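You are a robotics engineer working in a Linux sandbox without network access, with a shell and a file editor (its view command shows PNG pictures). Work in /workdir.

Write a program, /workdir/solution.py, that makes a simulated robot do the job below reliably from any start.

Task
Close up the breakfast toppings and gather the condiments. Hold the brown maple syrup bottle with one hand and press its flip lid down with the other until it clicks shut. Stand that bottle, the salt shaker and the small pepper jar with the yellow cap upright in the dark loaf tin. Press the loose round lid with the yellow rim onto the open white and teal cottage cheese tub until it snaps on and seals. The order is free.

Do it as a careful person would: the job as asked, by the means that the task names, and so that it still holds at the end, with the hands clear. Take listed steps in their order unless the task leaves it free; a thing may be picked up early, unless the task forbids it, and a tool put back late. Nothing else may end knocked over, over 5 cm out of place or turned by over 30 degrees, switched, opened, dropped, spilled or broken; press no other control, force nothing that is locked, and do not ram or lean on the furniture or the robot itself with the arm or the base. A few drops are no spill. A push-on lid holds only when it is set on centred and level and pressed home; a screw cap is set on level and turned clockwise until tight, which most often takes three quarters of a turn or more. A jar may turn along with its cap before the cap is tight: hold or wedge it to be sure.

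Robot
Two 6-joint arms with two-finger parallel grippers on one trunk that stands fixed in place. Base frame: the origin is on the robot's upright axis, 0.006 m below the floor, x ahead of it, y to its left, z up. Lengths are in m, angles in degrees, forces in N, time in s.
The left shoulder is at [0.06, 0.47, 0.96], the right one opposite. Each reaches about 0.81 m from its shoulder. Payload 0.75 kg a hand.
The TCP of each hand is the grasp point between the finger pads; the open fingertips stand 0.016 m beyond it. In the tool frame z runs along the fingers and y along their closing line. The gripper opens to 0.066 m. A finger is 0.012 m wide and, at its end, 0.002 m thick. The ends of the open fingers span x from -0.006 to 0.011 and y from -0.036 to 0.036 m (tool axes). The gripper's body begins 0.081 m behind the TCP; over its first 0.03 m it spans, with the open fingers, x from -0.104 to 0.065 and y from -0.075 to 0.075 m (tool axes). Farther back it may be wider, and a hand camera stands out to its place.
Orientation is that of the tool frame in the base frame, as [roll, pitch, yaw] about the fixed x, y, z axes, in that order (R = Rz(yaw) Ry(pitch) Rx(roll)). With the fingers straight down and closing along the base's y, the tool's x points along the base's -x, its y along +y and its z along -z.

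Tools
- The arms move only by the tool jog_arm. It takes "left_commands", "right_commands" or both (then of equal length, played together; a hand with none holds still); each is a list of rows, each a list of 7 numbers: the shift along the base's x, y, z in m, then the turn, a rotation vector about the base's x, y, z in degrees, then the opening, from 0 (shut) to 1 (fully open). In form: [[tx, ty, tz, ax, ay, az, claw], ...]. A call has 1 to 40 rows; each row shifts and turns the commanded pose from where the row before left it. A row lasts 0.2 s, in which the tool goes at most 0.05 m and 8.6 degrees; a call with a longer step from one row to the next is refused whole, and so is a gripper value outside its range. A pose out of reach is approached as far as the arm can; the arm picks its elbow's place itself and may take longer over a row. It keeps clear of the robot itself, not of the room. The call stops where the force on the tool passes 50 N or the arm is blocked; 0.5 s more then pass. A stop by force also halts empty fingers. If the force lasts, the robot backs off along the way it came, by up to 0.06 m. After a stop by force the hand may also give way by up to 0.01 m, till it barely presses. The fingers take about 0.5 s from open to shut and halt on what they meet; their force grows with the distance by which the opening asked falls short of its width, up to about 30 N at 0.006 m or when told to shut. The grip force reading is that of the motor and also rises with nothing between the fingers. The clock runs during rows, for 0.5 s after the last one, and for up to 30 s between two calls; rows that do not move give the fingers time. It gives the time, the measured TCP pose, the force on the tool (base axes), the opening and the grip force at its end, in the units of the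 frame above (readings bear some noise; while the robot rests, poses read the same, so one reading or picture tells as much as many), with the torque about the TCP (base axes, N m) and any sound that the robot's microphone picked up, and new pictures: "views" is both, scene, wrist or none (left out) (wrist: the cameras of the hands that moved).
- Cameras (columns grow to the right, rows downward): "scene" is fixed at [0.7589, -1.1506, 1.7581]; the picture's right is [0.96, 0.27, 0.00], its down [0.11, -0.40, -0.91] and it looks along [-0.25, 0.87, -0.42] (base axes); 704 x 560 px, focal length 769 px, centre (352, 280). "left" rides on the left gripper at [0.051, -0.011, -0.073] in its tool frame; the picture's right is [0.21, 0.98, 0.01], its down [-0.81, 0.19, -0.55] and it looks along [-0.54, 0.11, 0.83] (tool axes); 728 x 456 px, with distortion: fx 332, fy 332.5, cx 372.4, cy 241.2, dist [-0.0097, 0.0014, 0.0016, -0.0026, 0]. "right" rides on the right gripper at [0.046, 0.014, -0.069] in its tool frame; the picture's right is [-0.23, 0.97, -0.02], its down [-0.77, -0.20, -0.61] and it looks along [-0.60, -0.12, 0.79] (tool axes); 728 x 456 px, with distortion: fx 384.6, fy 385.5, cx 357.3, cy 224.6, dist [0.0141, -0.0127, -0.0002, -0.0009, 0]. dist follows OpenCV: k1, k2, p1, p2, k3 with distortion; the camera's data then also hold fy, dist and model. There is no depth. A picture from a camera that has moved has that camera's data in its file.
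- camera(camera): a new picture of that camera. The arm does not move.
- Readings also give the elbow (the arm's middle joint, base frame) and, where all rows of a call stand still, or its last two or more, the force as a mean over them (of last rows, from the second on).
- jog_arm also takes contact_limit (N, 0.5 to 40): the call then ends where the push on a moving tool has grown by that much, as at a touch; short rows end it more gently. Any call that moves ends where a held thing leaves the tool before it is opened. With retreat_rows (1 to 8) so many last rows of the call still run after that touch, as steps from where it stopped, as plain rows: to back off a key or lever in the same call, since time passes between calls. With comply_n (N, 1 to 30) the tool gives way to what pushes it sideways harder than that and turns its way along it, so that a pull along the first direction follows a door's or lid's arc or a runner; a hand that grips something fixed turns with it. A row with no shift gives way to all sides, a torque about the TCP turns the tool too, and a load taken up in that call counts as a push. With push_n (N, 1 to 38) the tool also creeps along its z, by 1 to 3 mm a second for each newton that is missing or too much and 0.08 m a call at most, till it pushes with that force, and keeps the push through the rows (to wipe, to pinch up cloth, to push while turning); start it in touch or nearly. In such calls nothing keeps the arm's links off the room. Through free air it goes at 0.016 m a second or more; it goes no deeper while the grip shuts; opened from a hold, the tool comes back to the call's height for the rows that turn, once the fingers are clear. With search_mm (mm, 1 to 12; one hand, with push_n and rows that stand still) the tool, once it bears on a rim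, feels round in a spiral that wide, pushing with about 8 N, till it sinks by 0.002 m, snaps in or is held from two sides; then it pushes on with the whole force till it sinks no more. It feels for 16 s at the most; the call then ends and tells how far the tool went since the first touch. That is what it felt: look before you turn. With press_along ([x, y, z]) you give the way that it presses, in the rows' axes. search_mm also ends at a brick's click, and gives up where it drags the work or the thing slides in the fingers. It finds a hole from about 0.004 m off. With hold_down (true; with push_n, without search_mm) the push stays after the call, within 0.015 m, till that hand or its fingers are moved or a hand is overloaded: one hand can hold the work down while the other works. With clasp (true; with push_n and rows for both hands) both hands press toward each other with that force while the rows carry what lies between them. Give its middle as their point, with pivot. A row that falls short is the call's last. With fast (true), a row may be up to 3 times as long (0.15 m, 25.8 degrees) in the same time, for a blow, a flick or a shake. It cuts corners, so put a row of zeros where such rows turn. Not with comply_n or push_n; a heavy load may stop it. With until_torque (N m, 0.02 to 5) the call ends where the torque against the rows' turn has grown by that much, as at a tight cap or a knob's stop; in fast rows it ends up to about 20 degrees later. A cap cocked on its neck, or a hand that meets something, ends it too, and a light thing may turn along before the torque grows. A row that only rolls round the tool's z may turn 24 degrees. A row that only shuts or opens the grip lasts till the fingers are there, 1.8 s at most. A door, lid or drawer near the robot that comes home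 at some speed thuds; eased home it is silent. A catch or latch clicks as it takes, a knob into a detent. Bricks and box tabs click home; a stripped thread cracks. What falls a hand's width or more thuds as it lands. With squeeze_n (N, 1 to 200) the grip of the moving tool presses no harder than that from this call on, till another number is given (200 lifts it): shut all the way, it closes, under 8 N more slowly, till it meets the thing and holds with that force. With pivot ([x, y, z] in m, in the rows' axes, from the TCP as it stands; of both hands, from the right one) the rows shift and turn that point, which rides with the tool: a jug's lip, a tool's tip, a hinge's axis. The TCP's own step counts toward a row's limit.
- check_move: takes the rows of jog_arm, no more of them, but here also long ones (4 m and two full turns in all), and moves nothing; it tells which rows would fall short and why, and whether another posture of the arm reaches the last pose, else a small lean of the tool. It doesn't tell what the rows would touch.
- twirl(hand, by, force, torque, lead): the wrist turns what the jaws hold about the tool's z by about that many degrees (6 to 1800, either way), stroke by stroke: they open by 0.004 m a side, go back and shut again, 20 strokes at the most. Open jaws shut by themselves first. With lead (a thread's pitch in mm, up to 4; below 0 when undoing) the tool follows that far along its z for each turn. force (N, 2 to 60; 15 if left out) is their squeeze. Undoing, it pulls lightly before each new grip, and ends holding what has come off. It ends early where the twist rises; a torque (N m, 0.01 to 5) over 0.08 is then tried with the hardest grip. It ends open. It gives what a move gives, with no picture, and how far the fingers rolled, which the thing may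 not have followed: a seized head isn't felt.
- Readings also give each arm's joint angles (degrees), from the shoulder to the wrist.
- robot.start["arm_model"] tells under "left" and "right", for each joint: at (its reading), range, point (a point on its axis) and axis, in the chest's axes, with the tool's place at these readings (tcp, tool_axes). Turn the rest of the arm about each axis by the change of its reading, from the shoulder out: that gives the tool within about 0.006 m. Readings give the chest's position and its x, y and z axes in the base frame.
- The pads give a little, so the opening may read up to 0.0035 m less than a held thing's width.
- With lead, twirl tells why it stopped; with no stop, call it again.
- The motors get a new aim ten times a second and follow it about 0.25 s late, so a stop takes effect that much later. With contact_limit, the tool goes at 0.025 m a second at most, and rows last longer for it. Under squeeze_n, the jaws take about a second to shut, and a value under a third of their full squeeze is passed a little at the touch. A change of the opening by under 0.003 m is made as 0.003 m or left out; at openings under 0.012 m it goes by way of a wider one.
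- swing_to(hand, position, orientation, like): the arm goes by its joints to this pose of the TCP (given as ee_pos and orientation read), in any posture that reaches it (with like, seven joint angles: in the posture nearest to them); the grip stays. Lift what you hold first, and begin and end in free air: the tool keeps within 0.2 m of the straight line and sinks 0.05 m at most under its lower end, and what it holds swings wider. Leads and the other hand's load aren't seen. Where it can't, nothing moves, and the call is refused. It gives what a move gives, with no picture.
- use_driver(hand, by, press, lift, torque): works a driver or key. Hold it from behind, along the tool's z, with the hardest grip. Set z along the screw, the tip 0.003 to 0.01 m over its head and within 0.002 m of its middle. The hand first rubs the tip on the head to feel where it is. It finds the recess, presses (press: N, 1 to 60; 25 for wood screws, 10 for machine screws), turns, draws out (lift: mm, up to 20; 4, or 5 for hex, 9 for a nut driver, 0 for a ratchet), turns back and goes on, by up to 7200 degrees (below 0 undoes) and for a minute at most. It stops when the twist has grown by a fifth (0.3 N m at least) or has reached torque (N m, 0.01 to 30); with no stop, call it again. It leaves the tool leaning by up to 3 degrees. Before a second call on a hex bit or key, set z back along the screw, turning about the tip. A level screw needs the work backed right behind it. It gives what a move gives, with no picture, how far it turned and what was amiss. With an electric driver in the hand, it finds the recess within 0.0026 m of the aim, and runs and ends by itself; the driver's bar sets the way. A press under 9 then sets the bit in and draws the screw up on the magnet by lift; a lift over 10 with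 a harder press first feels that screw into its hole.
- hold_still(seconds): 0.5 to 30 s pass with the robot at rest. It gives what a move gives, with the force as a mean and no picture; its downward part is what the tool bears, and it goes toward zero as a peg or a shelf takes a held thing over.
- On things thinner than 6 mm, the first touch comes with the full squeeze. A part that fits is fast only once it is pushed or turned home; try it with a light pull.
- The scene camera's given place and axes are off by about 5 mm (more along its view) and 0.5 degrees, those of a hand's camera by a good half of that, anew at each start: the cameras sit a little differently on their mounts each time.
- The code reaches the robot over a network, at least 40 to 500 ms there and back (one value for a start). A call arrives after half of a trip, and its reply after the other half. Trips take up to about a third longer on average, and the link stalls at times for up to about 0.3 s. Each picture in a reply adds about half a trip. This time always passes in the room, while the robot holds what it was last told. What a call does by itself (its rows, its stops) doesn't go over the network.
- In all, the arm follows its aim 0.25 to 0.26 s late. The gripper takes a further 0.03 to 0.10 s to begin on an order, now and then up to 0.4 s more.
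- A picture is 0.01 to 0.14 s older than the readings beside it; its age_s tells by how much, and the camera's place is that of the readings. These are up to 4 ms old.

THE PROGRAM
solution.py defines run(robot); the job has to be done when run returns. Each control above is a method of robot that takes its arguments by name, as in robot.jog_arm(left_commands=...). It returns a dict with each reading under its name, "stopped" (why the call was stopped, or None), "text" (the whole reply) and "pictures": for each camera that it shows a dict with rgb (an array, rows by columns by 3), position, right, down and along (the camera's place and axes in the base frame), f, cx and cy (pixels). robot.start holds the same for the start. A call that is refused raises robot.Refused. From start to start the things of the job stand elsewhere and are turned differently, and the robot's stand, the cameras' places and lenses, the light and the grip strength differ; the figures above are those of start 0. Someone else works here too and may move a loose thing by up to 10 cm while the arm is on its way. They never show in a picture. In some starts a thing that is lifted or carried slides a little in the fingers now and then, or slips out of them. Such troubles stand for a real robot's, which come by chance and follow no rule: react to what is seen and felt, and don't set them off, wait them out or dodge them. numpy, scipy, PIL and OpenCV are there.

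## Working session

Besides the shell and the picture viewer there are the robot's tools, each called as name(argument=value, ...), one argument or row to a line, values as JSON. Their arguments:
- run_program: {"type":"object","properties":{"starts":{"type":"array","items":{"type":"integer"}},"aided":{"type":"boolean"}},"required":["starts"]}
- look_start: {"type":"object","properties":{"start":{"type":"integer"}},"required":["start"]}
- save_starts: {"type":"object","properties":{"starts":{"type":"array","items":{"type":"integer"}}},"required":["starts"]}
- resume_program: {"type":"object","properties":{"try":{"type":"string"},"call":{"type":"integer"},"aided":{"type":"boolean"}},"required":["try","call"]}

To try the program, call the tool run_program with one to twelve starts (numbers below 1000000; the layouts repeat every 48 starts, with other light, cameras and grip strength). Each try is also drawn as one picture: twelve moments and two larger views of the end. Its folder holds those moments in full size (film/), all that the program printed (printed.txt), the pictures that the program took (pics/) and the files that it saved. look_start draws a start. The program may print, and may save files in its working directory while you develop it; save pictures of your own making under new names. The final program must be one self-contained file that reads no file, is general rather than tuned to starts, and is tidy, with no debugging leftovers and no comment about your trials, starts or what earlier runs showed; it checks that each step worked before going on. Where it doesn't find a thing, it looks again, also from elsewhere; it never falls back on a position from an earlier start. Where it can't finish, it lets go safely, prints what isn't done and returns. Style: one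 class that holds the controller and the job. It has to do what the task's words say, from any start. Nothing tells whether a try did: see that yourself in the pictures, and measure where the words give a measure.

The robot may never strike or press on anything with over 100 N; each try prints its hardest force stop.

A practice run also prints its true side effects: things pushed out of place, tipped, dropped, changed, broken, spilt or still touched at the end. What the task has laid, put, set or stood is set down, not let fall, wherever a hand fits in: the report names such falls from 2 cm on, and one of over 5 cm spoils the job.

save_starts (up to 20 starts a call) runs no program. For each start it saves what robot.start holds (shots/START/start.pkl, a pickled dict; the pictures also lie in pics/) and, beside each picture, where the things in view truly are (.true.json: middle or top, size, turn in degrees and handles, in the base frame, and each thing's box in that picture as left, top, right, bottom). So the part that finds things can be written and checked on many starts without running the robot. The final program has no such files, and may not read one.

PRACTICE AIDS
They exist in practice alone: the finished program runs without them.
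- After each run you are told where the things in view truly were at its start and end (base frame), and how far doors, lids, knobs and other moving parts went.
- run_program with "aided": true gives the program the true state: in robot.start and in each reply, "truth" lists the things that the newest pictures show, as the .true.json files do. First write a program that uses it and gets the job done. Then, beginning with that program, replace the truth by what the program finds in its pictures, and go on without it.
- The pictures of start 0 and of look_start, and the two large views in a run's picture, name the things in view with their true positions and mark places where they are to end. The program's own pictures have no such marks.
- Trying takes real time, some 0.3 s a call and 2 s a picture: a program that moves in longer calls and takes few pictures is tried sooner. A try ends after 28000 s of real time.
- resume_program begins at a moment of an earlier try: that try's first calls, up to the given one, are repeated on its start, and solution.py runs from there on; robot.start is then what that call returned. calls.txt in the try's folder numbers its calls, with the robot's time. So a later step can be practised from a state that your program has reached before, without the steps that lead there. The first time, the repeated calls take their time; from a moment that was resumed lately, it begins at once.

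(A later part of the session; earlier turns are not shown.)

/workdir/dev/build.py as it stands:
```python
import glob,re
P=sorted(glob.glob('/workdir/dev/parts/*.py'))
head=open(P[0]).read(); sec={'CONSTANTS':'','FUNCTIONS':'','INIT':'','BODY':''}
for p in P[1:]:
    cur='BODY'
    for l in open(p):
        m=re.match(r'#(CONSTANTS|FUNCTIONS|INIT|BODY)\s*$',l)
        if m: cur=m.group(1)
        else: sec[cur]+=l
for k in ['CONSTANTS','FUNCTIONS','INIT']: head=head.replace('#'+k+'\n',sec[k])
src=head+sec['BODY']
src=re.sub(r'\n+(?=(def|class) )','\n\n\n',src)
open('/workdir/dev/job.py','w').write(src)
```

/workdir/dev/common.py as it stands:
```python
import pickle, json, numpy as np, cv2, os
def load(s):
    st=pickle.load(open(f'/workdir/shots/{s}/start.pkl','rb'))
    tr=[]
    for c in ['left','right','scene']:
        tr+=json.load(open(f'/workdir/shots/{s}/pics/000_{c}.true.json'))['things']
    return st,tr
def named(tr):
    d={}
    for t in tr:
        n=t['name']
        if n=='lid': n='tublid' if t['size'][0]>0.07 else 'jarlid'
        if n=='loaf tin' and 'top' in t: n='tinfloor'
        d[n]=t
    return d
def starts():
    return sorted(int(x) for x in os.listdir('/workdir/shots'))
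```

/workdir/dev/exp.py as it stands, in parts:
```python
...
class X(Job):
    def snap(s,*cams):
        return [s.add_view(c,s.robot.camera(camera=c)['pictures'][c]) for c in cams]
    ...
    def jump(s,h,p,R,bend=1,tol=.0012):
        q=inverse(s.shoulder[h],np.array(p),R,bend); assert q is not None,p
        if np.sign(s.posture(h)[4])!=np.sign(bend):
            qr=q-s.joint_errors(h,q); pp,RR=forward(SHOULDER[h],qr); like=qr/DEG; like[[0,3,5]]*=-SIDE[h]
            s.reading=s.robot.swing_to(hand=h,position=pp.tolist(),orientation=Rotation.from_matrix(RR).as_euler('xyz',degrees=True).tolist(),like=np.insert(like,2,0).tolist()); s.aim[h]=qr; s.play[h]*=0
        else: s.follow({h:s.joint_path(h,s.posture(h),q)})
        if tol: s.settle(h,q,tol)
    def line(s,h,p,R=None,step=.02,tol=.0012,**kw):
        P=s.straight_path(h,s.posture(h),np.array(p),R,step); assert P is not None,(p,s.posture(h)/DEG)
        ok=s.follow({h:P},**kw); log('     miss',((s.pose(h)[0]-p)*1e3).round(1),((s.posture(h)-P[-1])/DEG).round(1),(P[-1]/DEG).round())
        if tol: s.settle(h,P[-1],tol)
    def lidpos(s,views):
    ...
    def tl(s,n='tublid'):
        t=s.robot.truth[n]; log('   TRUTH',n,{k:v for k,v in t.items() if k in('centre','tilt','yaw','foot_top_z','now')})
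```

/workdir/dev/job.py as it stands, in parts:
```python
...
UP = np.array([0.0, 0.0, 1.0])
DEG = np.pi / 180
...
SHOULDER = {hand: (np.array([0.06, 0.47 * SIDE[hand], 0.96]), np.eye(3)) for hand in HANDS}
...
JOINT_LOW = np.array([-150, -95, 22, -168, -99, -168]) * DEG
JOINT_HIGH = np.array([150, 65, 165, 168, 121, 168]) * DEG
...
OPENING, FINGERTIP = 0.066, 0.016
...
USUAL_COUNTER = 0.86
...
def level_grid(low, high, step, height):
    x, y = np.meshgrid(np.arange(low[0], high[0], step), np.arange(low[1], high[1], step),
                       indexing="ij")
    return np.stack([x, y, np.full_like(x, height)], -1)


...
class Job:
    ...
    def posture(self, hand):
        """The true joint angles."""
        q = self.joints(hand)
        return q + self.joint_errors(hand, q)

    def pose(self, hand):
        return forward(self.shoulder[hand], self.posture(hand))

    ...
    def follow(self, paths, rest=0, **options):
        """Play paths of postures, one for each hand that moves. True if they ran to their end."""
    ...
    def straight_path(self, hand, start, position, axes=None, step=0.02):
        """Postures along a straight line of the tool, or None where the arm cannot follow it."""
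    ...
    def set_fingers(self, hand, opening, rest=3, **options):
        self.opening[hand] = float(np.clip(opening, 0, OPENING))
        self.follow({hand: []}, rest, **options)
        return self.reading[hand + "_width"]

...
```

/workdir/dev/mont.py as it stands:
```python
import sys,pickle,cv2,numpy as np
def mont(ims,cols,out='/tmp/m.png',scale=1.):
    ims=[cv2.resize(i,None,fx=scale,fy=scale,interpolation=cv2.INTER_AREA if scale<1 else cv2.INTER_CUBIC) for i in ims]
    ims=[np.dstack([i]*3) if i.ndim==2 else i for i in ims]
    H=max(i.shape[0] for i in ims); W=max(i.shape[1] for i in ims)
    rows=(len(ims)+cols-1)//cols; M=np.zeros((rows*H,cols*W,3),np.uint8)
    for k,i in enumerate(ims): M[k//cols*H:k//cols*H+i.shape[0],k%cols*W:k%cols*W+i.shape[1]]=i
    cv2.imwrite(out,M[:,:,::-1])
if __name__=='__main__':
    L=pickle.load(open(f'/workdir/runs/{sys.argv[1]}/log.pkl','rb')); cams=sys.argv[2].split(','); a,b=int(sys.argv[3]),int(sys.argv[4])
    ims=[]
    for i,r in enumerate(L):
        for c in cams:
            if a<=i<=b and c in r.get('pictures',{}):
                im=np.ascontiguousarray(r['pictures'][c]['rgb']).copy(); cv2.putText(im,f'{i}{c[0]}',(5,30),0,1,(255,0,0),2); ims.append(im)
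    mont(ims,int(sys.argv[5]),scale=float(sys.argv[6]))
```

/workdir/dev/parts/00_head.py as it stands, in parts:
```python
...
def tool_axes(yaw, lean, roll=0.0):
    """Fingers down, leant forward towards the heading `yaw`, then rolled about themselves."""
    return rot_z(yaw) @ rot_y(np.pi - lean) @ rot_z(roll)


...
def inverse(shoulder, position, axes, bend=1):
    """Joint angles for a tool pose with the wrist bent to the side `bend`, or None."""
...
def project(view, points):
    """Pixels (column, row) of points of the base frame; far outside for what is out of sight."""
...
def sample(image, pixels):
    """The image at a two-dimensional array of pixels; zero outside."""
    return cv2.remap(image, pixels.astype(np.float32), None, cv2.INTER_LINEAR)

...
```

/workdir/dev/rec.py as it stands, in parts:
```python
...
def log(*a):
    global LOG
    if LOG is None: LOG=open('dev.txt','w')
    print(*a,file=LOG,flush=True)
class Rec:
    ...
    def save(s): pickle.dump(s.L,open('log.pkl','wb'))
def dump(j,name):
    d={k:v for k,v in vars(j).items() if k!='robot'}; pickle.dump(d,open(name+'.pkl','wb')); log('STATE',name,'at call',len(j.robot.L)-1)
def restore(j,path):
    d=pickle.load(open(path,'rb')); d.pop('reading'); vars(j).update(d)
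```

```bash
cd /workdir; cat > solution.py <<'EOF'
import sys
sys.path.insert(0,'/workdir/dev')
from exp import *
from mont import mont
def run(robot):
    r=Rec(robot); j=X(r); restore(j,'/workdir/runs/006_start1/s1.pkl')
    try:
        j.jump('right',[.36,-.14,1.25],tool_axes(80*DEG,50*DEG),tol=0)
        ims=[]
        for roll,ax,off,g in [(0,0,-.033,.066),(90,1,0,.066),(90,1,0,0),(-90,1,0,.066)]:
            j.opening['left']=g
            j.jump('left',[.45,.17,1.17],tool_axes(0,25*DEG,roll*DEG),tol=0); j.set_fingers('left',g); v=j.snap('right')[0]
            p,R=j.pose('left'); res=.0005
            a,b=np.meshgrid(np.arange(-.13,.13,res),np.arange(-.26,.04,res)); P=np.zeros(a.shape+(3,)); P[...,ax]=a; P[...,2]=b; P[...,1-ax]=off
            im=cv2.convertScaleAbs(sample(v.rgb,project(v,p+P@R.T)),alpha=1.6)
            im[::40,::3]=(255,0,0); im[::3,20::40]=(255,0,0); im[520]=(0,0,255); im[:,260]=(0,0,255); ims.append(im); log((v.position-p)@R)
        mont(ims,4,'grip.png')
    finally: r.save()
EOF
cd dev; python3 build.py
```

```text
(no output)
```

resume_program(
  try="006_start1",
  call=18,
  aided=true,
)

```text
start 1: the program ran to its end; ended at 58 s after 13 calls; force stops 0; side effects: none; picture: runs/008_start1/film.png
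truly, at the start (base frame, m): maple flavor bottle middle [0.359, 0.012, 0.975], turned -98.0 degrees; maple flavor bottle flip lid middle [0.395, 0.007, 1.073], turned to 137.3 degrees (shut 0.0, open 150.0); spice jar middle [0.48, 0.266, 0.94], turned -63.0 degrees; salt shaker middle [0.287, -0.074, 0.937], turned 20.0 degrees; dairy tub middle [0.484, -0.208, 0.945], turned -16.0 degrees; flour ramekin middle [0.411, -0.506, 0.913], turned -67.0 degrees; rolling pin middle [0.37, 0.603, 0.918], turned -58.0 degrees; lid middle [0.48, 0.266, 0.986], turned -63.0 degrees; lid middle [0.35, -0.267, 0.894], turned -95.0 degrees; pastry blender middle [0.428, -0.773, 0.902], turned -91.0 degrees
truly, at the end (base frame, m): maple flavor bottle middle [0.359, 0.012, 0.975], turned -98.0 degrees; maple flavor bottle flip lid middle [0.395, 0.007, 1.073], turned to 137.3 degrees (shut 0.0, open 150.0); spice jar middle [0.48, 0.266, 0.94], turned -63.0 degrees; salt shaker middle [0.287, -0.074, 0.937], turned 20.0 degrees; dairy tub middle [0.484, -0.208, 0.945], turned -16.0 degrees; lid middle [0.48, 0.266, 0.986], turned -63.0 degrees; loaf tin middle [0.543, 0.039, 0.925], turned 158.0 degrees; lid middle [0.35, -0.267, 0.894], turned -95.0 degrees
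truly, parts that move: maple flavor bottle flip lid turns from 0 (shut) to 150 (open) degrees: 137.3 at the start, 137.3 to 137.3 on the way, 137.3 at the end; island middle drawer slides from 0 (shut) to 413 (open) mm: 0 at the start, 0 to 0 on the way, 0 at the end
```

View /workdir/runs/008_start1/grip.png

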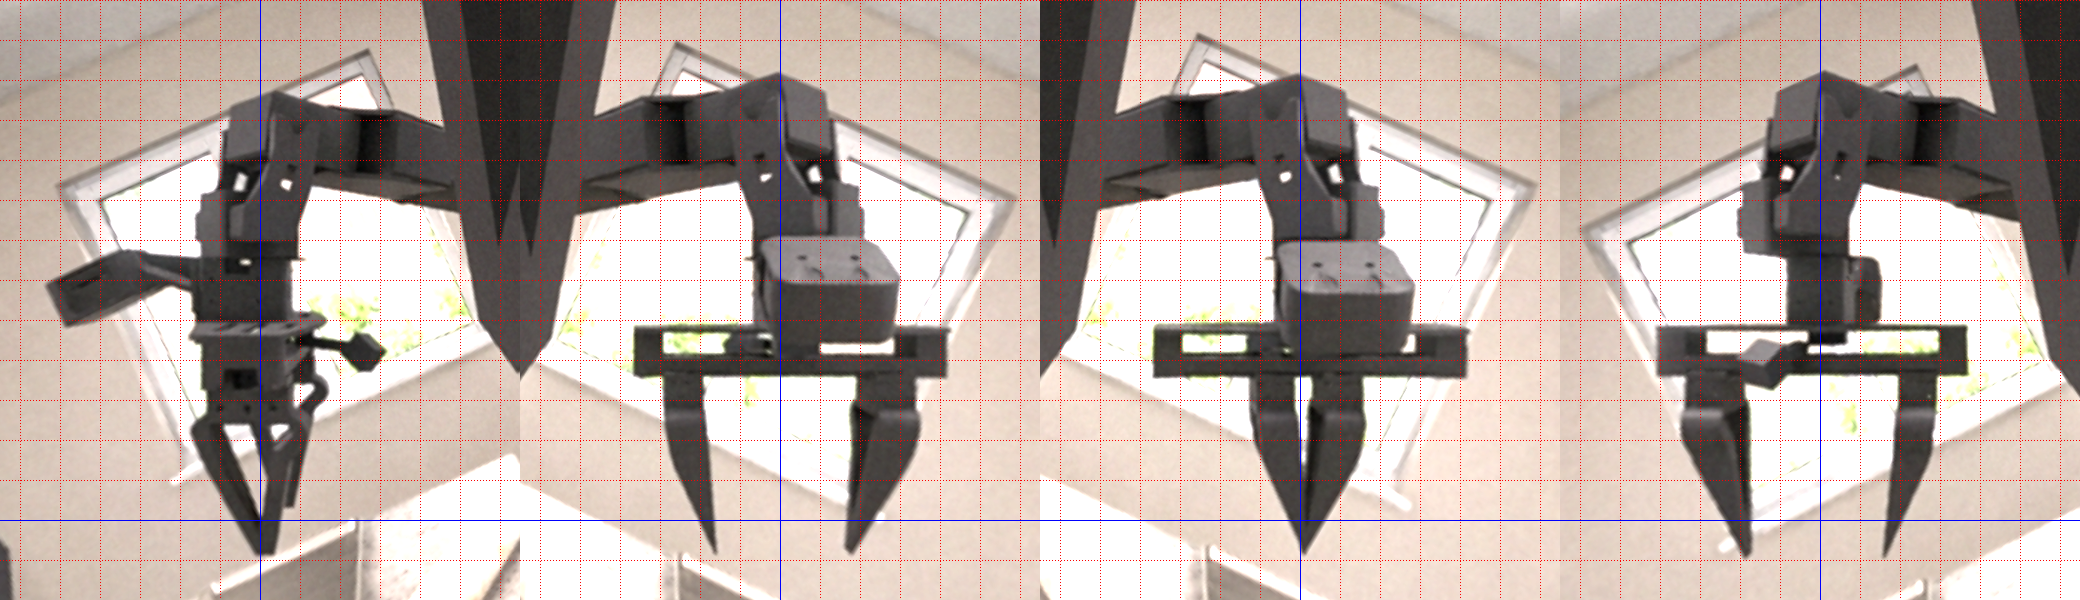

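```bash
cd /workdir/dev; cat gap.py | head -40; cat > /tmp/o.py <<'EOF'
import sys; sys.path.insert(0,'/workdir/dev')
from job import *
import pickle
from mont import mont
d=pickle.load(open('/workdir/runs/006_start1/s1.pkl','rb'))
z=USUAL_COUNTER+d['errors'][-1]; print(z,d['c'],d['R'],len(d['views']))
g=level_grid((.1,-.8),(.9,.8),.002,z)
ims=[]
for v in d['views']:
    im=sample(v.rgb,project(v,g)); im[::50,::4]=(255,0,0); im[::4,::50]=(255,0,0); ims.append(im[::-1,::-1].copy())
mont(ims[:12],3,scale=.8)
EOF
python3 /tmp/o.py
```

```text
from vis import *
from common import load
from mont import mont
ims=[]
for s in range(48):
    st,tr=load(s); c=Cam(st['pictures']['scene'])
    z=named(tr)['dairy tub']['foot_top_z'][0]
    if z>.86: continue
    im=np.ascontiguousarray(c.top(z,.16,.45,-.55,.2,.0016)[::-1,::-1])
    for x,col in((.18,(255,0,0)),(.22,(0,255,0)),(.26,(0,128,255))):
        im[int((.45-x)/.0016),::4]=col
    cv2.putText(im,f'{s} {z}',(5,20),0,.7,(255,0,255),2)
    ims.append(im)
mont(ims,4)
0.8855113454834568 [ 0.35356518 -0.2718219   0.89551135] 0.0505 13
```

View /tmp/m.png

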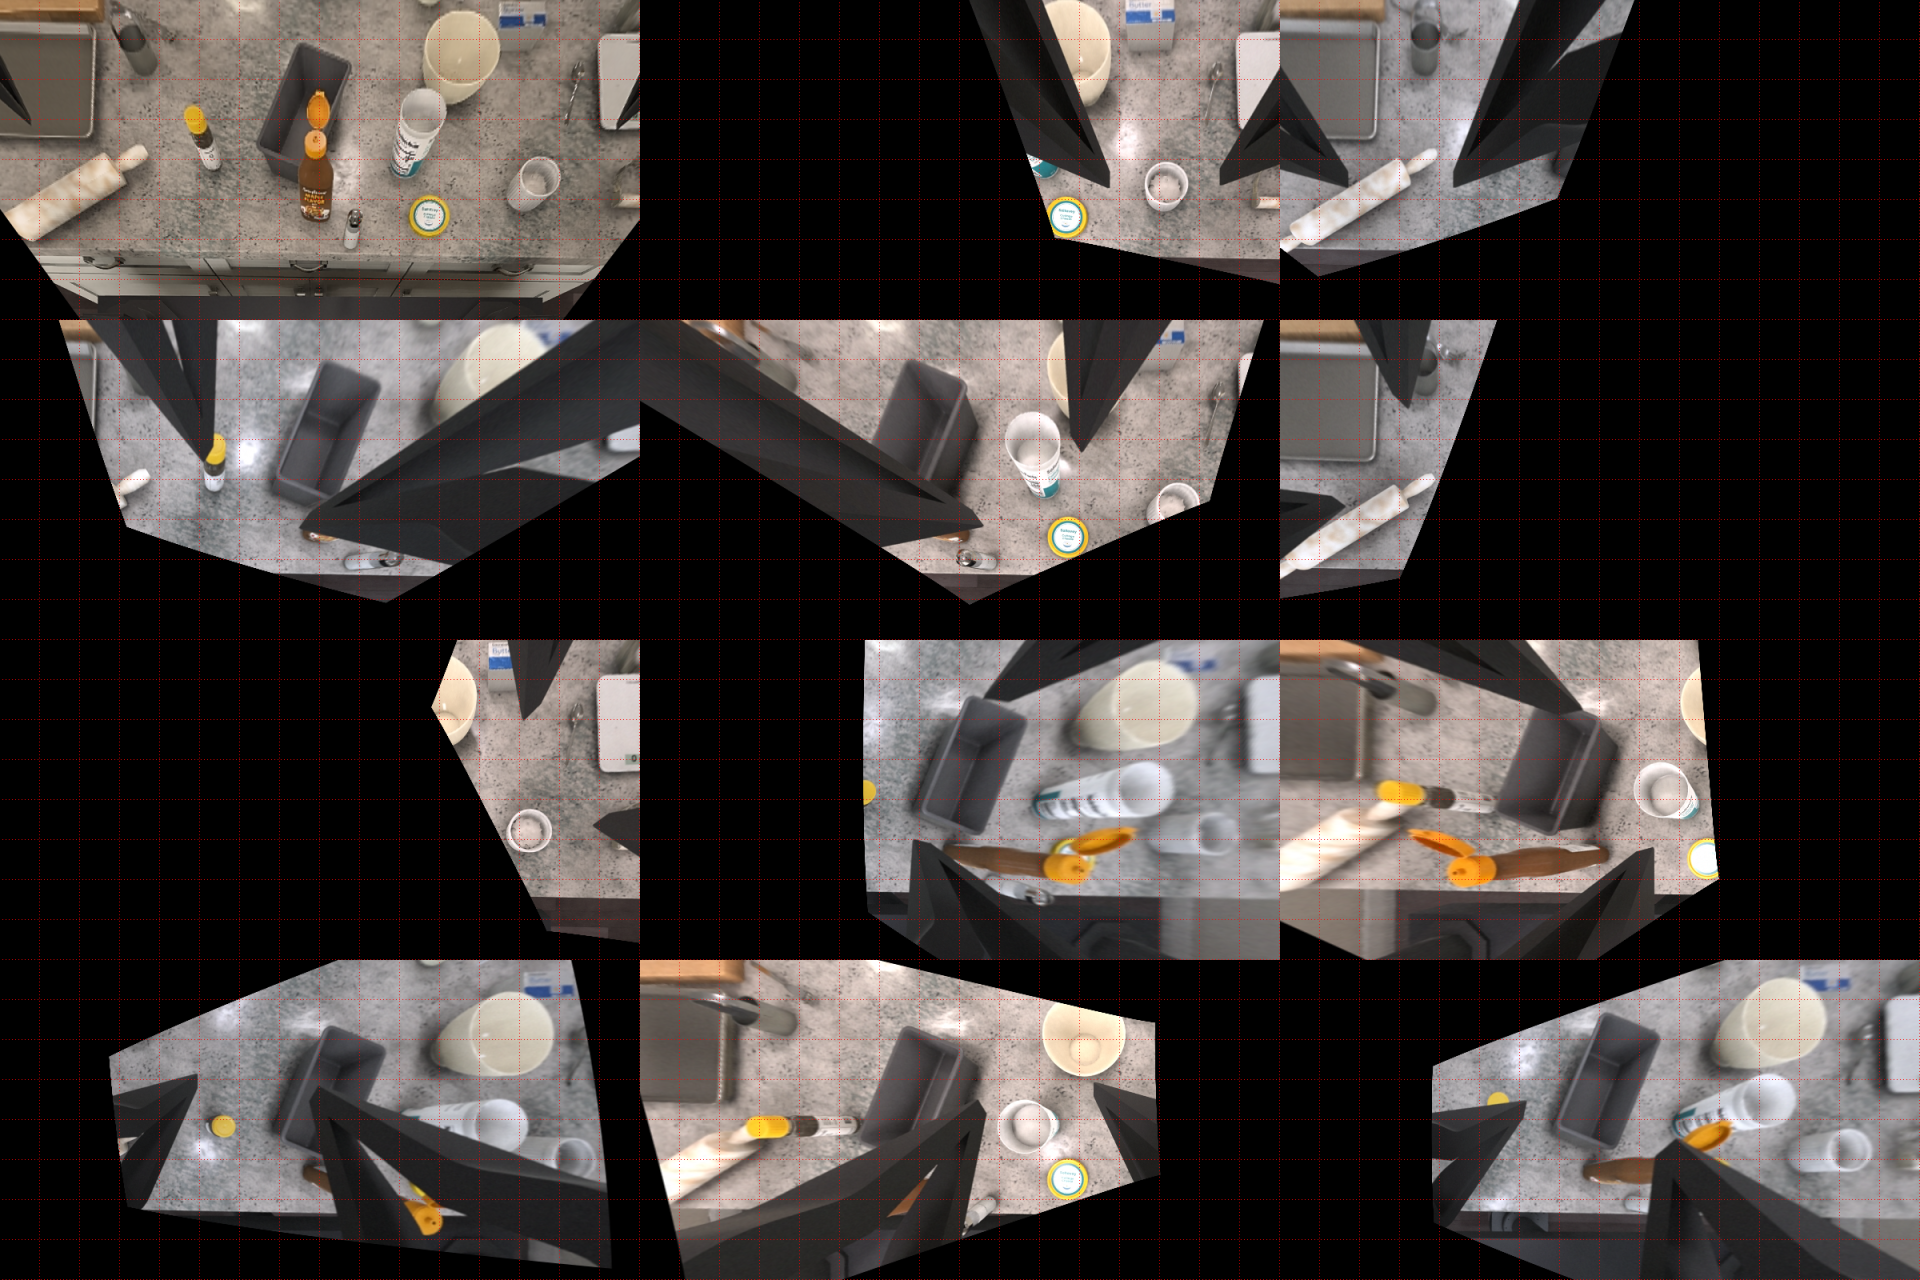

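```bash
cd /workdir; cat > solution.py <<'EOF'
import sys
sys.path.insert(0,'/workdir/dev')
from exp import *
def run(robot):
    r=Rec(robot); j=X(r); restore(j,'/workdir/runs/006_start1/s1.pkl')
    try:
        h='right'; c=j.c; D=2*j.R; t=.01; edge=.258; u=np.array([1.,0,0])
        j.jump('left',[.2,.1,1.2],tool_axes(-75*DEG,70*DEG,0),tol=0)
        j.jump('left',[.16,-.07,.95],tool_axes(-70*DEG,50*DEG,0),tol=0)
        j.opening[h]=0
        R=tool_axes(0,0,90*DEG)
        p=c+.01*u
        j.jump(h,p+UP*.07,R,tol=0); j.line(h,p+UP*.022); j.line(h,p+UP*.010,tol=0,step=.005)
        goal=np.array([edge-.025+j.R+.01,c[1],c[2]+.010])
        P=j.straight_path(h,inverse(j.shoulder[h],p+UP*.010,R),goal,R,.01)
        d=j.posture(h)-inverse(j.shoulder[h],p+UP*.010,R)
        j.follow({h:[q+d for q in P]}); log(j.pose(h)[0],goal)
        j.line(h,j.pose(h)[0]+UP*.10,tol=0)
        v=j.snap(h,'left'); j.tl(); c=j.lidpos(v[:1]); j.c=c
        dump(j,'s2')
        al=45*DEG; e=.018
        def pose(th,al,extra=0):
            psi=np.pi/2-al-th; w=(t+e*np.sin(psi))/np.cos(psi)
            R=tool_axes(0,al,90*DEG); zt=R[:,2]; n=u*np.cos(al)+UP*np.sin(al)
            E=c-UP*t+u*(D/2-D*np.cos(th))+UP*D*np.sin(th)
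            return E+zt*(e-FINGERTIP)+n*w/2,R,w
        p,R,w=pose(0,al); j.opening[h]=w+.016
        j.line(h,p-R[:,2]*.05,R,tol=0); j.line(h,p,R,step=.01); j.snap(h,'left')
        j.set_fingers(h,w-.002); j.snap('left'); j.tl()
        for th in (10,20,30,40,45):
            p,R,w=pose(th*DEG,al); j.opening[h]=w-.003 if th<40 else 0
            j.line(h,p,R,step=.03,tol=0); j.snap('left'); j.tl()
        j.line(h,p+UP*.06,tool_axes(0,50*DEG,90*DEG),tol=0); j.snap(h,'left'); j.tl()
        dump(j,'s3')
    finally: r.save()
EOF

```

```text
(no output)
```

resume_program(
  try="006_start1",
  call=18,
  aided=true,
)

```text
start 1: the program crashed; ended at 55 s after 10 calls; force stops 0; side effects: none; picture: runs/009_start1/film.png
truly, at the start (base frame, m): maple flavor bottle middle [0.359, 0.012, 0.975], turned -98.0 degrees; maple flavor bottle flip lid middle [0.395, 0.007, 1.073], turned to 137.3 degrees (shut 0.0, open 150.0); spice jar middle [0.48, 0.266, 0.94], turned -63.0 degrees; salt shaker middle [0.287, -0.074, 0.937], turned 20.0 degrees; dairy tub middle [0.484, -0.208, 0.945], turned -16.0 degrees; flour ramekin middle [0.411, -0.506, 0.913], turned -67.0 degrees; rolling pin middle [0.37, 0.603, 0.918], turned -58.0 degrees; lid middle [0.48, 0.266, 0.986], turned -63.0 degrees; lid middle [0.35, -0.267, 0.894], turned -95.0 degrees; pastry blender middle [0.428, -0.773, 0.902], turned -91.0 degrees
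truly, at the end (base frame, m): maple flavor bottle middle [0.359, 0.012, 0.975], turned -98.0 degrees; maple flavor bottle flip lid middle [0.395, 0.007, 1.073], turned to 137.3 degrees (shut 0.0, open 150.0); spice jar middle [0.48, 0.266, 0.94], turned -63.0 degrees; salt shaker middle [0.287, -0.074, 0.937], turned 20.0 degrees; dairy tub middle [0.484, -0.208, 0.945], turned -16.0 degrees; lid middle [0.283, -0.267, 0.894], turned -95.0 degrees; flour ramekin middle [0.411, -0.506, 0.913], turned -67.0 degrees; cereal bowl middle [0.666, -0.309, 0.927], turned -89.0 degrees; loaf tin middle [0.543, 0.039, 0.925], turned 158.0 degrees; island middle drawer middle [0.505, 0.032, 0.745], slid to 0.0 (shut 0.0, open 0.413)
truly, parts that move: maple flavor bottle flip lid turns from 0 (shut) to 150 (open) degrees: 137.3 at the start, 137.3 to 137.3 on the way, 137.3 at the end; island middle drawer slides from 0 (shut) to 413 (open) mm: 0 at the start, 0 to 0 on the way, 0 at the end; island right drawer slides from 0 (shut) to 413 (open) mm: 0 at the start, 0 to 0 on the way, 0 at the end
Traceback (most recent call last):
  File "solution.py", line 28, in run
    j.line(h,p-R[:,2]*.05,R,tol=0); j.line(h,p,R,step=.01); j.snap(h,'left')
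    ~~~~~~^^^^^^^^^^^^^^^^^^^^^^^^
  File "/workdir/dev/exp.py", line 24, in line
    P=s.straight_path(h,s.posture(h),np.array(p),R,step); assert P is not None,(p,s.posture(h)/DEG)
                                                                 ^^^^^^^^^^^^^
AssertionError: (array([ 0.2134, -0.2709,  0.9308]), array([ 40.6234,  -7.3139, 108.2619,  -0.5647,  80.4547, 130.4729]))
```

```bash
cd /workdir/dev; cut -c1-220 ../runs/009_start1/dev.txt; python3 mont.py 009_start1 left,right 1 100 3 .8
```

```text
  #1 40.5 jog_arm _run_code/jump l17 [0.1987, 0.104, 1.1903] F[5.6, -10.0, 7.4] w0.0659 0.2  
  #2 43.0 jog_arm _run_code/jump l9 [0.1723, -0.062, 0.9475] F[-1.5, 13.6, 2.9] w0.0659 0.0  
  #3 47.2 jog_arm _run_code/jump r18 [0.3559, -0.2695, 0.9662] F[1.1, 1.1, 6.9] w0.0 21.9  
  #4 48.4 jog_arm _run_code/line r3 [0.359, -0.2691, 0.9204] F[0.4, 1.7, 6.1] w0.0 22.0  
     miss [-1.  -1.1  0.2] [-0.  -0.3  0.4 -0.1 -0.2  0.4] [ 34.   8. 108.  -0.  66. 123.]
  #5 49.2 jog_arm line/settle r1 [0.3604, -0.2682, 0.9188] F[-12.0, -7.3, -0.7] w0.0 22.4  
  #6 50.5 jog_arm _run_code/line r3 [0.362, -0.2676, 0.9151] F[3.8, 2.0, 19.7] w0.0 21.8  
     miss [2.  0.6 7.5] [-0.  -0.8 -0.5 -0.1  0.5 -0.3] [ 34.   8. 109.  -1.  64. 124.]
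  #7 52.7 jog_arm _run_module_as_main/_run_code r8 [0.295, -0.2679, 0.915] F[12.9, 7.6, 6.4] w0.0 21.2  
[ 0.2989 -0.2714  0.9129] [ 0.2935 -0.2718  0.9055]
  #8 54.5 jog_arm _run_code/line r6 [0.2924, -0.2664, 1.0084] F[0.3, 0.6, -8.8] w0.0 21.7  
     miss [-1.2  1.2 -6.9] [ 0.4  1.1  0.2 -0.1  0.1  0.3] [ 40.  -8. 108.  -0.  80. 130.]
   TRUTH tublid {'centre': [0.283, -0.267, 0.894], 'yaw': -95.0, 'tilt': 0, 'foot_top_z': [0.889, 0.899]}
lid [[ 0.2865 -0.2709  0.8955]] [0.283, -0.267, 0.894]
STATE s2 at call 10
```

View /tmp/m.png

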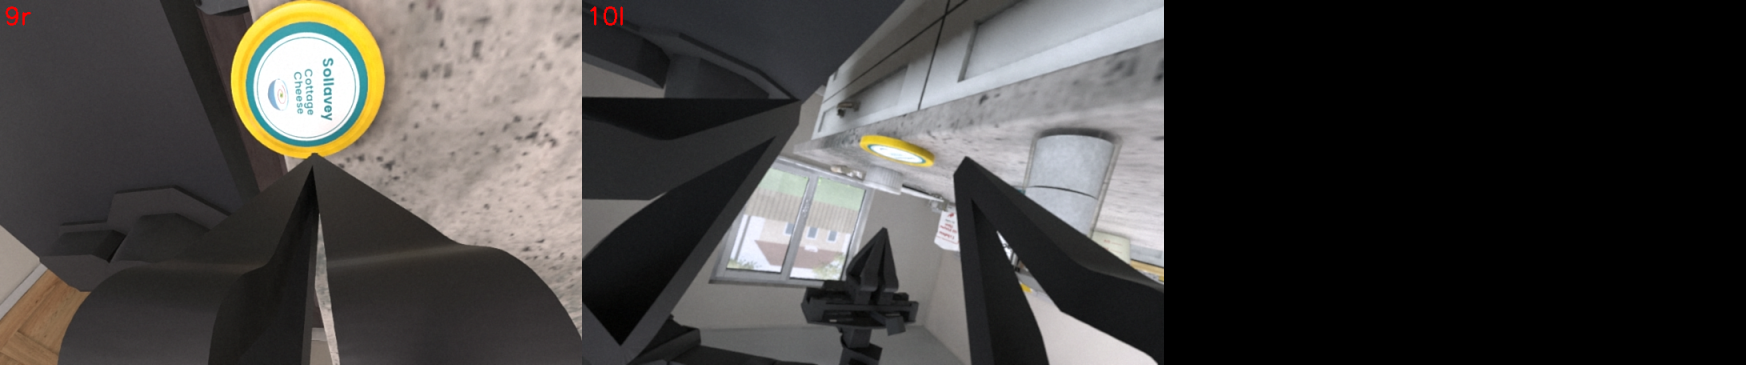

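```bash
cd /workdir/dev; cat > /tmp/o.py <<'EOF'
import sys; sys.path.insert(0,'/workdir/dev')
from job import *
import job
job.JOINT_LOW[:]=-4; job.JOINT_HIGH[:]=4
np.set_printoptions(suppress=True,linewidth=200)
for y in (-.1,-.27,-.4,-.47):
  for al in (25,35,45):
    for yaw in (0,30):
      R=tool_axes(yaw*DEG,al*DEG,-90*DEG)
      print(y,al,yaw,(inverse(SHOULDER['right'],np.array([.25,y,.895]),R)/DEG).round(),(inverse(SHOULDER['right'],np.array([.28,y,.965]),R)/DEG).round())
EOF
python3 /tmp/o.py
```

```text
-0.1 25 0 [ 74.  14. 108. -30.  54.   1.] [ 70.  10.  99. -26.  64. -10.]
-0.1 25 30 [ 70.   8. 117. -26.  38. -31.] [ 66.   4. 107. -19.  50. -44.]
-0.1 35 0 [ 78.  15. 111. -43.  55.  14.] [ 74.  10. 103. -39.  62.   1.]
-0.1 35 30 [ 74.   7. 123. -47.  33.  -9.] [ 69.   1. 115. -33.  41. -30.]
-0.1 45 0 [ 82.  17. 113. -56.  58.  27.] [ 78.  10. 107. -51.  63.  13.]
-0.1 45 30 [ 77.   7. 128. -74.  33.  18.] [ 72.  -0. 121. -55.  35.  -9.]
-0.27 25 0 [ 62. -12. 142. -33.  43.  -5.] [ 56. -18. 131. -25.  55. -22.]
-0.27 25 30 [ 53. -18. 147. -20.  30. -51.] [ 47. -23. 135. -10.  44. -67.]
-0.27 35 0 [ 69. -12. 146. -50.  45.  15.] [ 62. -19. 136. -40.  53.  -6.]
-0.27 35 30 [ 58. -21. 154. -46.  22. -23.] [ 50. -28. 142. -20.  34. -56.]
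-0.27 45 0 [ 76.  -9. 149. -65.  50.  35.] [ 68. -19. 140. -55.  54.  11.]
-0.27 45 30 [ 62. -21. 160. -87.  22.  21.] [ 53. -31. 149. -41.  25. -35.]
-0.4 25 0 [ 34. -35. 158. -22.  38. -41.] [ 27. -37. 144. -14.  51. -56.]
-0.4 25 30 [  13.  -37.  159.   12.   35. -115.] [  11.  -38.  145.   11.   50. -114.]
-0.4 35 0 [ 43. -39. 164. -42.  36. -16.] [ 34. -42. 151. -27.  45. -42.]
-0.4 35 30 [   8.  -43.  166.   28.   27. -134.] [   6.  -44.  151.   20.   42. -125.]
-0.4 45 0 [ 55. -39. 169. -64.  40.  13.] [ 42. -46. 157. -44.  42. -22.]
-0.4 45 30 [  -1.  -47.  172.   58.   25. -168.] [  -0.  -49.  158.   37.   36. -144.]
-0.47 25 0 [  0. -42. 161.   0.  36. -90.] [  0. -41. 147.   0.  50. -90.]
-0.47 25 30 [ -20.  -36.  159.   28.   44. -158.] [ -16.  -37.  144.   21.   57. -145.]
-0.47 35 0 [  0. -49. 168.   0.  27. -90.] [  0. -48. 153.   0.  41. -90.]
-0.47 35 30 [-32. -38. 163.  45.  46. 178.] [ -25.  -41.  150.   35.   55. -162.]
-0.47 45 0 [  0. -56. 174.   0.  17. -90.] [  0. -55. 159.   0.  31. -90.]
-0.47 45 30 [-46. -35. 168.  60.  53. 153.] [-36. -42. 155.  50.  57. 179.]
```

```bash
cd /workdir; tail -3 runs/009_start1/calls.txt | cut -c1-150; cat > solution.py <<'EOF'
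import sys
sys.path.insert(0,'/workdir/dev')
from exp import *
def run(robot):
    r=Rec(robot); j=X(r); restore(j,'/workdir/runs/009_start1/s2.pkl')
    try:
        h='right'; c=j.c; D=2*j.R; t=.01; edge=.258; u=np.array([1.,0,0])
        j.jump('left',[.19,-.12,.94],tool_axes(-78*DEG,60*DEG,0),tol=0)
        al=45*DEG; e=.018
        def pose(th,al,extra=0):
            psi=np.pi/2-al-th; w=(t+e*np.sin(psi))/np.cos(psi)
            R=tool_axes(0,al,-90*DEG); zt=R[:,2]; n=u*np.cos(al)+UP*np.sin(al)
            E=c-UP*t+u*(D/2-D*np.cos(th))+UP*D*np.sin(th)
            return E+zt*(e-FINGERTIP)+n*w/2,R,w
        p,R,w=pose(0,al); j.opening[h]=w+.016
        j.jump(h,p-R[:,2]*.05+UP*.03,R,tol=0)
        j.line(h,p-R[:,2]*.05,R,tol=0); j.line(h,p,R,step=.01); j.snap(h,'left')
        j.set_fingers(h,w-.002); j.snap('left'); j.tl()
        for th in (10,20,30,40,45):
            p,R,w=pose(th*DEG,al); j.opening[h]=w-.003 if th<40 else 0
            j.line(h,p,R,step=.03,tol=0); j.snap('left'); j.tl()
        j.line(h,p+UP*.06,tool_axes(0,50*DEG,-90*DEG),tol=0); j.snap(h,'left'); j.tl()
        dump(j,'s3')
    finally: r.save()
EOF

```

```text
26 54.5 s jog_arm
27 54.6 s camera
28 54.7 s camera
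```

resume_program(
  try="009_start1",
  call=28,
  aided=true,
)

```text
start 1: the program crashed; ended at 55 s after 0 calls; force stops 0; side effects: none; picture: runs/010_start1/film.png
truly, at the start (base frame, m): maple flavor bottle middle [0.359, 0.012, 0.975], turned -98.0 degrees; maple flavor bottle flip lid middle [0.395, 0.007, 1.073], turned to 137.3 degrees (shut 0.0, open 150.0); spice jar middle [0.48, 0.266, 0.94], turned -63.0 degrees; salt shaker middle [0.287, -0.074, 0.937], turned 20.0 degrees; dairy tub middle [0.484, -0.208, 0.945], turned -16.0 degrees; flour ramekin middle [0.411, -0.506, 0.913], turned -67.0 degrees; rolling pin middle [0.37, 0.603, 0.918], turned -58.0 degrees; lid middle [0.48, 0.266, 0.986], turned -63.0 degrees; lid middle [0.35, -0.267, 0.894], turned -95.0 degrees; pastry blender middle [0.428, -0.773, 0.902], turned -91.0 degrees
truly, at the end (base frame, m): maple flavor bottle middle [0.359, 0.012, 0.975], turned -98.0 degrees; maple flavor bottle flip lid middle [0.395, 0.007, 1.073], turned to 137.3 degrees (shut 0.0, open 150.0); spice jar middle [0.48, 0.266, 0.94], turned -63.0 degrees; salt shaker middle [0.287, -0.074, 0.937], turned 20.0 degrees; dairy tub middle [0.484, -0.208, 0.945], turned -16.0 degrees; lid middle [0.283, -0.267, 0.894], turned -95.0 degrees; flour ramekin middle [0.411, -0.506, 0.913], turned -67.0 degrees; cereal bowl middle [0.666, -0.309, 0.927], turned -89.0 degrees; loaf tin middle [0.543, 0.039, 0.925], turned 158.0 degrees; island middle drawer middle [0.505, 0.032, 0.745], slid to 0.0 (shut 0.0, open 0.413)
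truly, parts that move: maple flavor bottle flip lid turns from 0 (shut) to 150 (open) degrees: 137.3 at the start, 137.3 to 137.3 on the way, 137.3 at the end; island middle drawer slides from 0 (shut) to 413 (open) mm: 0 at the start, 0 to 0 on the way, 0 at the end; island right drawer slides from 0 (shut) to 413 (open) mm: 0 at the start, 0 to 0 on the way, 0 at the end
Traceback (most recent call last):
  File "solution.py", line 8, in run
    j.jump('left',[.19,-.12,.94],tool_axes(-78*DEG,60*DEG,0),tol=0)
    ~~~~~~^^^^^^^^^^^^^^^^^^^^^^^^^^^^^^^^^^^^^^^^^^^^^^^^^^^^^^^^^
  File "/workdir/dev/exp.py", line 17, in jump
    q=inverse(s.shoulder[h],np.array(p),R,bend); assert q is not None,p
                                                        ^^^^^^^^^^^^^
AssertionError: [0.19, -0.12, 0.94]
```

```bash
cd /workdir/dev; cut -c1-220 ../runs/010_start1/dev.txt; python3 mont.py 010_start1 left,right 1 100 3 .8
```

```text
cut: ../runs/010_start1/dev.txt: No such file or directory
Traceback (most recent call last):
  File "/workdir/dev/mont.py", line 16, in <module>
    mont(ims,int(sys.argv[5]),scale=float(sys.argv[6]))
    ~~~~^^^^^^^^^^^^^^^^^^^^^^^^^^^^^^^^^^^^^^^^^^^^^^^
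  File "/workdir/dev/mont.py", line 5, in mont
    H=max(i.shape[0] for i in ims); W=max(i.shape[1] for i in ims)
ValueError: max() iterable argument is empty
```

View /tmp/m.png

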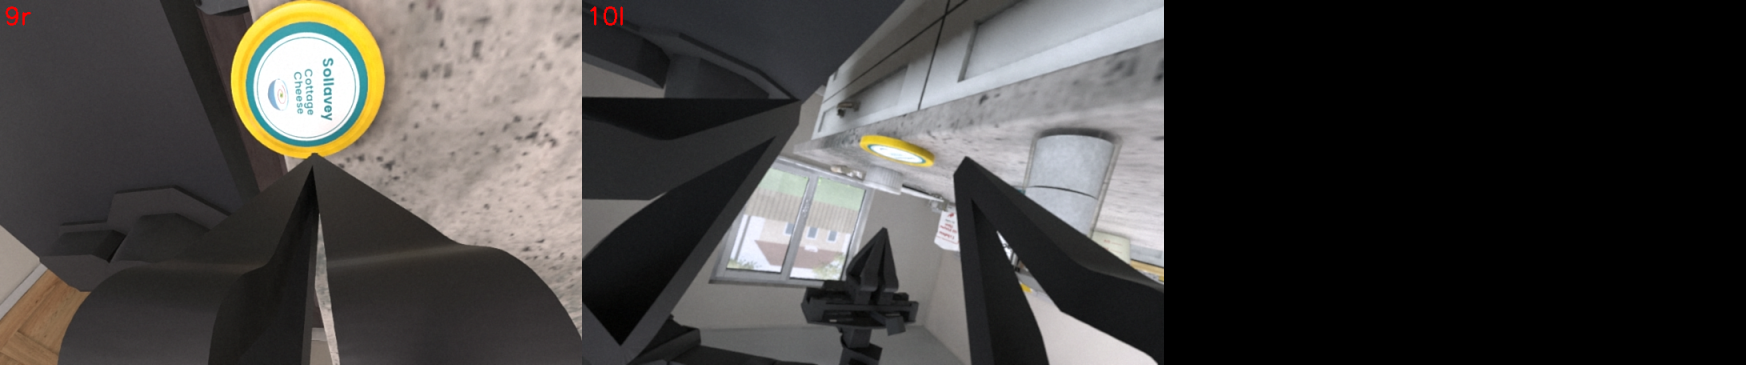

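```bash
cd /workdir; sed -i "/j.jump('left'/d" solution.py; cat > dev/last.sh <<'EOF'
ls -d /workdir/runs/* | tail -1 | xargs basename
EOF
chmod +x dev/last.sh
```

```text
(no output)
```

resume_program(
  try="009_start1",
  call=28,
  aided=true,
)

```text
start 1: the program ran to its end; ended at 75 s after 21 calls; force stops 0; side effects: yoghurt/cap is still touched; picture: runs/011_start1/film.png
truly, at the start (base frame, m): maple flavor bottle middle [0.359, 0.012, 0.975], turned -98.0 degrees; maple flavor bottle flip lid middle [0.395, 0.007, 1.073], turned to 137.3 degrees (shut 0.0, open 150.0); spice jar middle [0.48, 0.266, 0.94], turned -63.0 degrees; salt shaker middle [0.287, -0.074, 0.937], turned 20.0 degrees; dairy tub middle [0.484, -0.208, 0.945], turned -16.0 degrees; flour ramekin middle [0.411, -0.506, 0.913], turned -67.0 degrees; rolling pin middle [0.37, 0.603, 0.918], turned -58.0 degrees; lid middle [0.48, 0.266, 0.986], turned -63.0 degrees; lid middle [0.35, -0.267, 0.894], turned -95.0 degrees; pastry blender middle [0.428, -0.773, 0.902], turned -91.0 degrees
truly, at the end (base frame, m): maple flavor bottle middle [0.359, 0.012, 0.975], turned -98.0 degrees; maple flavor bottle flip lid middle [0.395, 0.007, 1.073], turned to 137.3 degrees (shut 0.0, open 150.0); spice jar middle [0.48, 0.266, 0.94], turned -63.0 degrees; salt shaker middle [0.287, -0.074, 0.937], turned 20.0 degrees; dairy tub middle [0.484, -0.208, 0.945], turned -16.0 degrees; lid middle [0.295, -0.269, 0.985], turned -94.0 degrees; flour ramekin middle [0.411, -0.506, 0.913], turned -67.0 degrees; loaf tin middle [0.543, 0.039, 0.925], turned 158.0 degrees; cereal bowl middle [0.666, -0.309, 0.927], turned -89.0 degrees; island middle drawer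 middle [0.505, 0.032, 0.745], slid to 0.0 (shut 0.0, open 0.413)
truly, parts that move: maple flavor bottle flip lid turns from 0 (shut) to 150 (open) degrees: 137.3 at the start, 137.3 to 137.3 on the way, 137.3 at the end; island middle drawer slides from 0 (shut) to 413 (open) mm: 0 at the start, 0 to 0 on the way, 0 at the end; island right drawer slides from 0 (shut) to 413 (open) mm: 0 at the start, 0 to 0 on the way, 0 at the end
```

```bash
cd /workdir/dev; R=$(./last.sh); cut -c1-220 ../runs/$R/dev.txt; python3 mont.py $R left,right 1 100 3 .8
```

```text
  #1 60.6 jog_arm _run_code/jump r26 [0.2089, -0.2771, 0.9603] F[1.0, 11.7, 0.5] w0.0479 0.2  
  #2 61.6 jog_arm _run_code/line r2 [0.2117, -0.276, 0.929] F[0.5, 0.7, 7.0] w0.0479 0.1  
     miss [-0.1 -0.9 -1. ] [ 0.1  0.1  0.3 -0.2 -0.  -0.6] [ 87. -17. 147. -54.  61.  29.]
  #3 63.2 jog_arm _run_code/line r5 [0.2468, -0.2743, 0.8946] F[-0.8, 1.4, 7.0] w0.0479 0.1  
     miss [-1.5  0.6 -1. ] [ 0.5  0.3 -0.   0.1  0.2  0.4] [ 77.  -9. 149. -64.  50.  35.]
  #4 64.0 jog_arm line/settle r1 [0.2484, -0.2746, 0.8954] F[1.4, 12.1, -5.1] w0.0479 0.2  
  #7 65.7 jog_arm _run_code/set_fingers r3 [0.2486, -0.2747, 0.8966] F[1.4, 13.0, -0.3] w0.0306 1.4  
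   TRUTH tublid {'centre': [0.282, -0.267, 0.894], 'yaw': -95.0, 'tilt': 0, 'foot_top_z': [0.889, 0.899]}
  #9 67.2 jog_arm _run_code/line r1 [0.2479, -0.2731, 0.9122] F[0.7, 4.6, -7.5] w0.022 1.9  
     miss [1.1 1.5 2.1] [-0.2 -0.2 -0.4  0.2 -0.  -0.5] [ 77. -12. 148. -61.  52.  30.]
   TRUTH tublid {'centre': [0.286, -0.266, 0.904], 'yaw': -96.0, 'tilt': 12, 'foot_top_z': [0.889, 0.919]}
  #11 68.7 jog_arm _run_code/line r1 [0.249, -0.2743, 0.9245] F[1.8, -0.6, -7.3] w0.0173 3.5  
     miss [-0.3  0.5 -0.7] [ 0.2  0.2  0.  -0.2 -0.   0.4] [ 76. -15. 146. -59.  54.  25.]
   TRUTH tublid {'centre': [0.288, -0.267, 0.91], 'yaw': -96.0, 'tilt': 19, 'foot_top_z': [0.889, 0.931]}
  #13 70.1 jog_arm _run_code/line r1 [0.255, -0.2742, 0.9393] F[-0.1, -1.5, -7.9] w0.0129 4.4  
     miss [0.1 0.3 0.1] [-0.1 -0.1  0.1 -0.1 -0.2 -0.2] [ 75. -17. 144. -57.  55.  20.]
   TRUTH tublid {'centre': [0.292, -0.268, 0.918], 'yaw': -95.0, 'tilt': 29, 'foot_top_z': [0.887, 0.949]}
  #15 71.6 jog_arm _run_code/line r1 [0.264, -0.2734, 0.954] F[0.8, 1.7, -6.7] w0.0078 20.4  
     miss [0.7 0.7 1.4] [ 0.2  0.   0.  -0.8  0.2  0.4] [ 73. -19. 143. -56.  55.  16.]
   TRUTH tublid {'centre': [0.295, -0.267, 0.927], 'yaw': -94.0, 'tilt': 43, 'foot_top_z': [0.886, 0.968]}
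  #17 72.5 jog_arm _run_code/line r1 [0.268, -0.2743, 0.9572] F[-1.8, 2.8, -4.4] w0.007 18.9  
     miss [-0.4 -0.3 -0.8] [ 0.   0.2 -0.1  0.3  0.2  0.1] [ 71. -19. 142. -55.  55.  13.]
   TRUTH tublid {'centre': [0.297, -0.268, 0.929], 'yaw': -94.0, 'tilt': 47, 'foot_top_z': [0.886, 0.971]}
  #19 74.6 jog_arm _run_code/line r4 [0.2682, -0.2748, 1.0143] F[2.7, 1.1, -9.5] w0.0055 28.1  
     miss [ 0.4 -0.9 -2.6] [-0.6  0.3 -0.2  1.  -0.2 -0.2] [ 74. -25. 136. -55.  65.   7.]
   TRUTH tublid {'centre': [0.295, -0.269, 0.985], 'yaw': -94.0, 'tilt': 50, 'foot_top_z': [0.94, 1.03]}
STATE s3 at call 21
```

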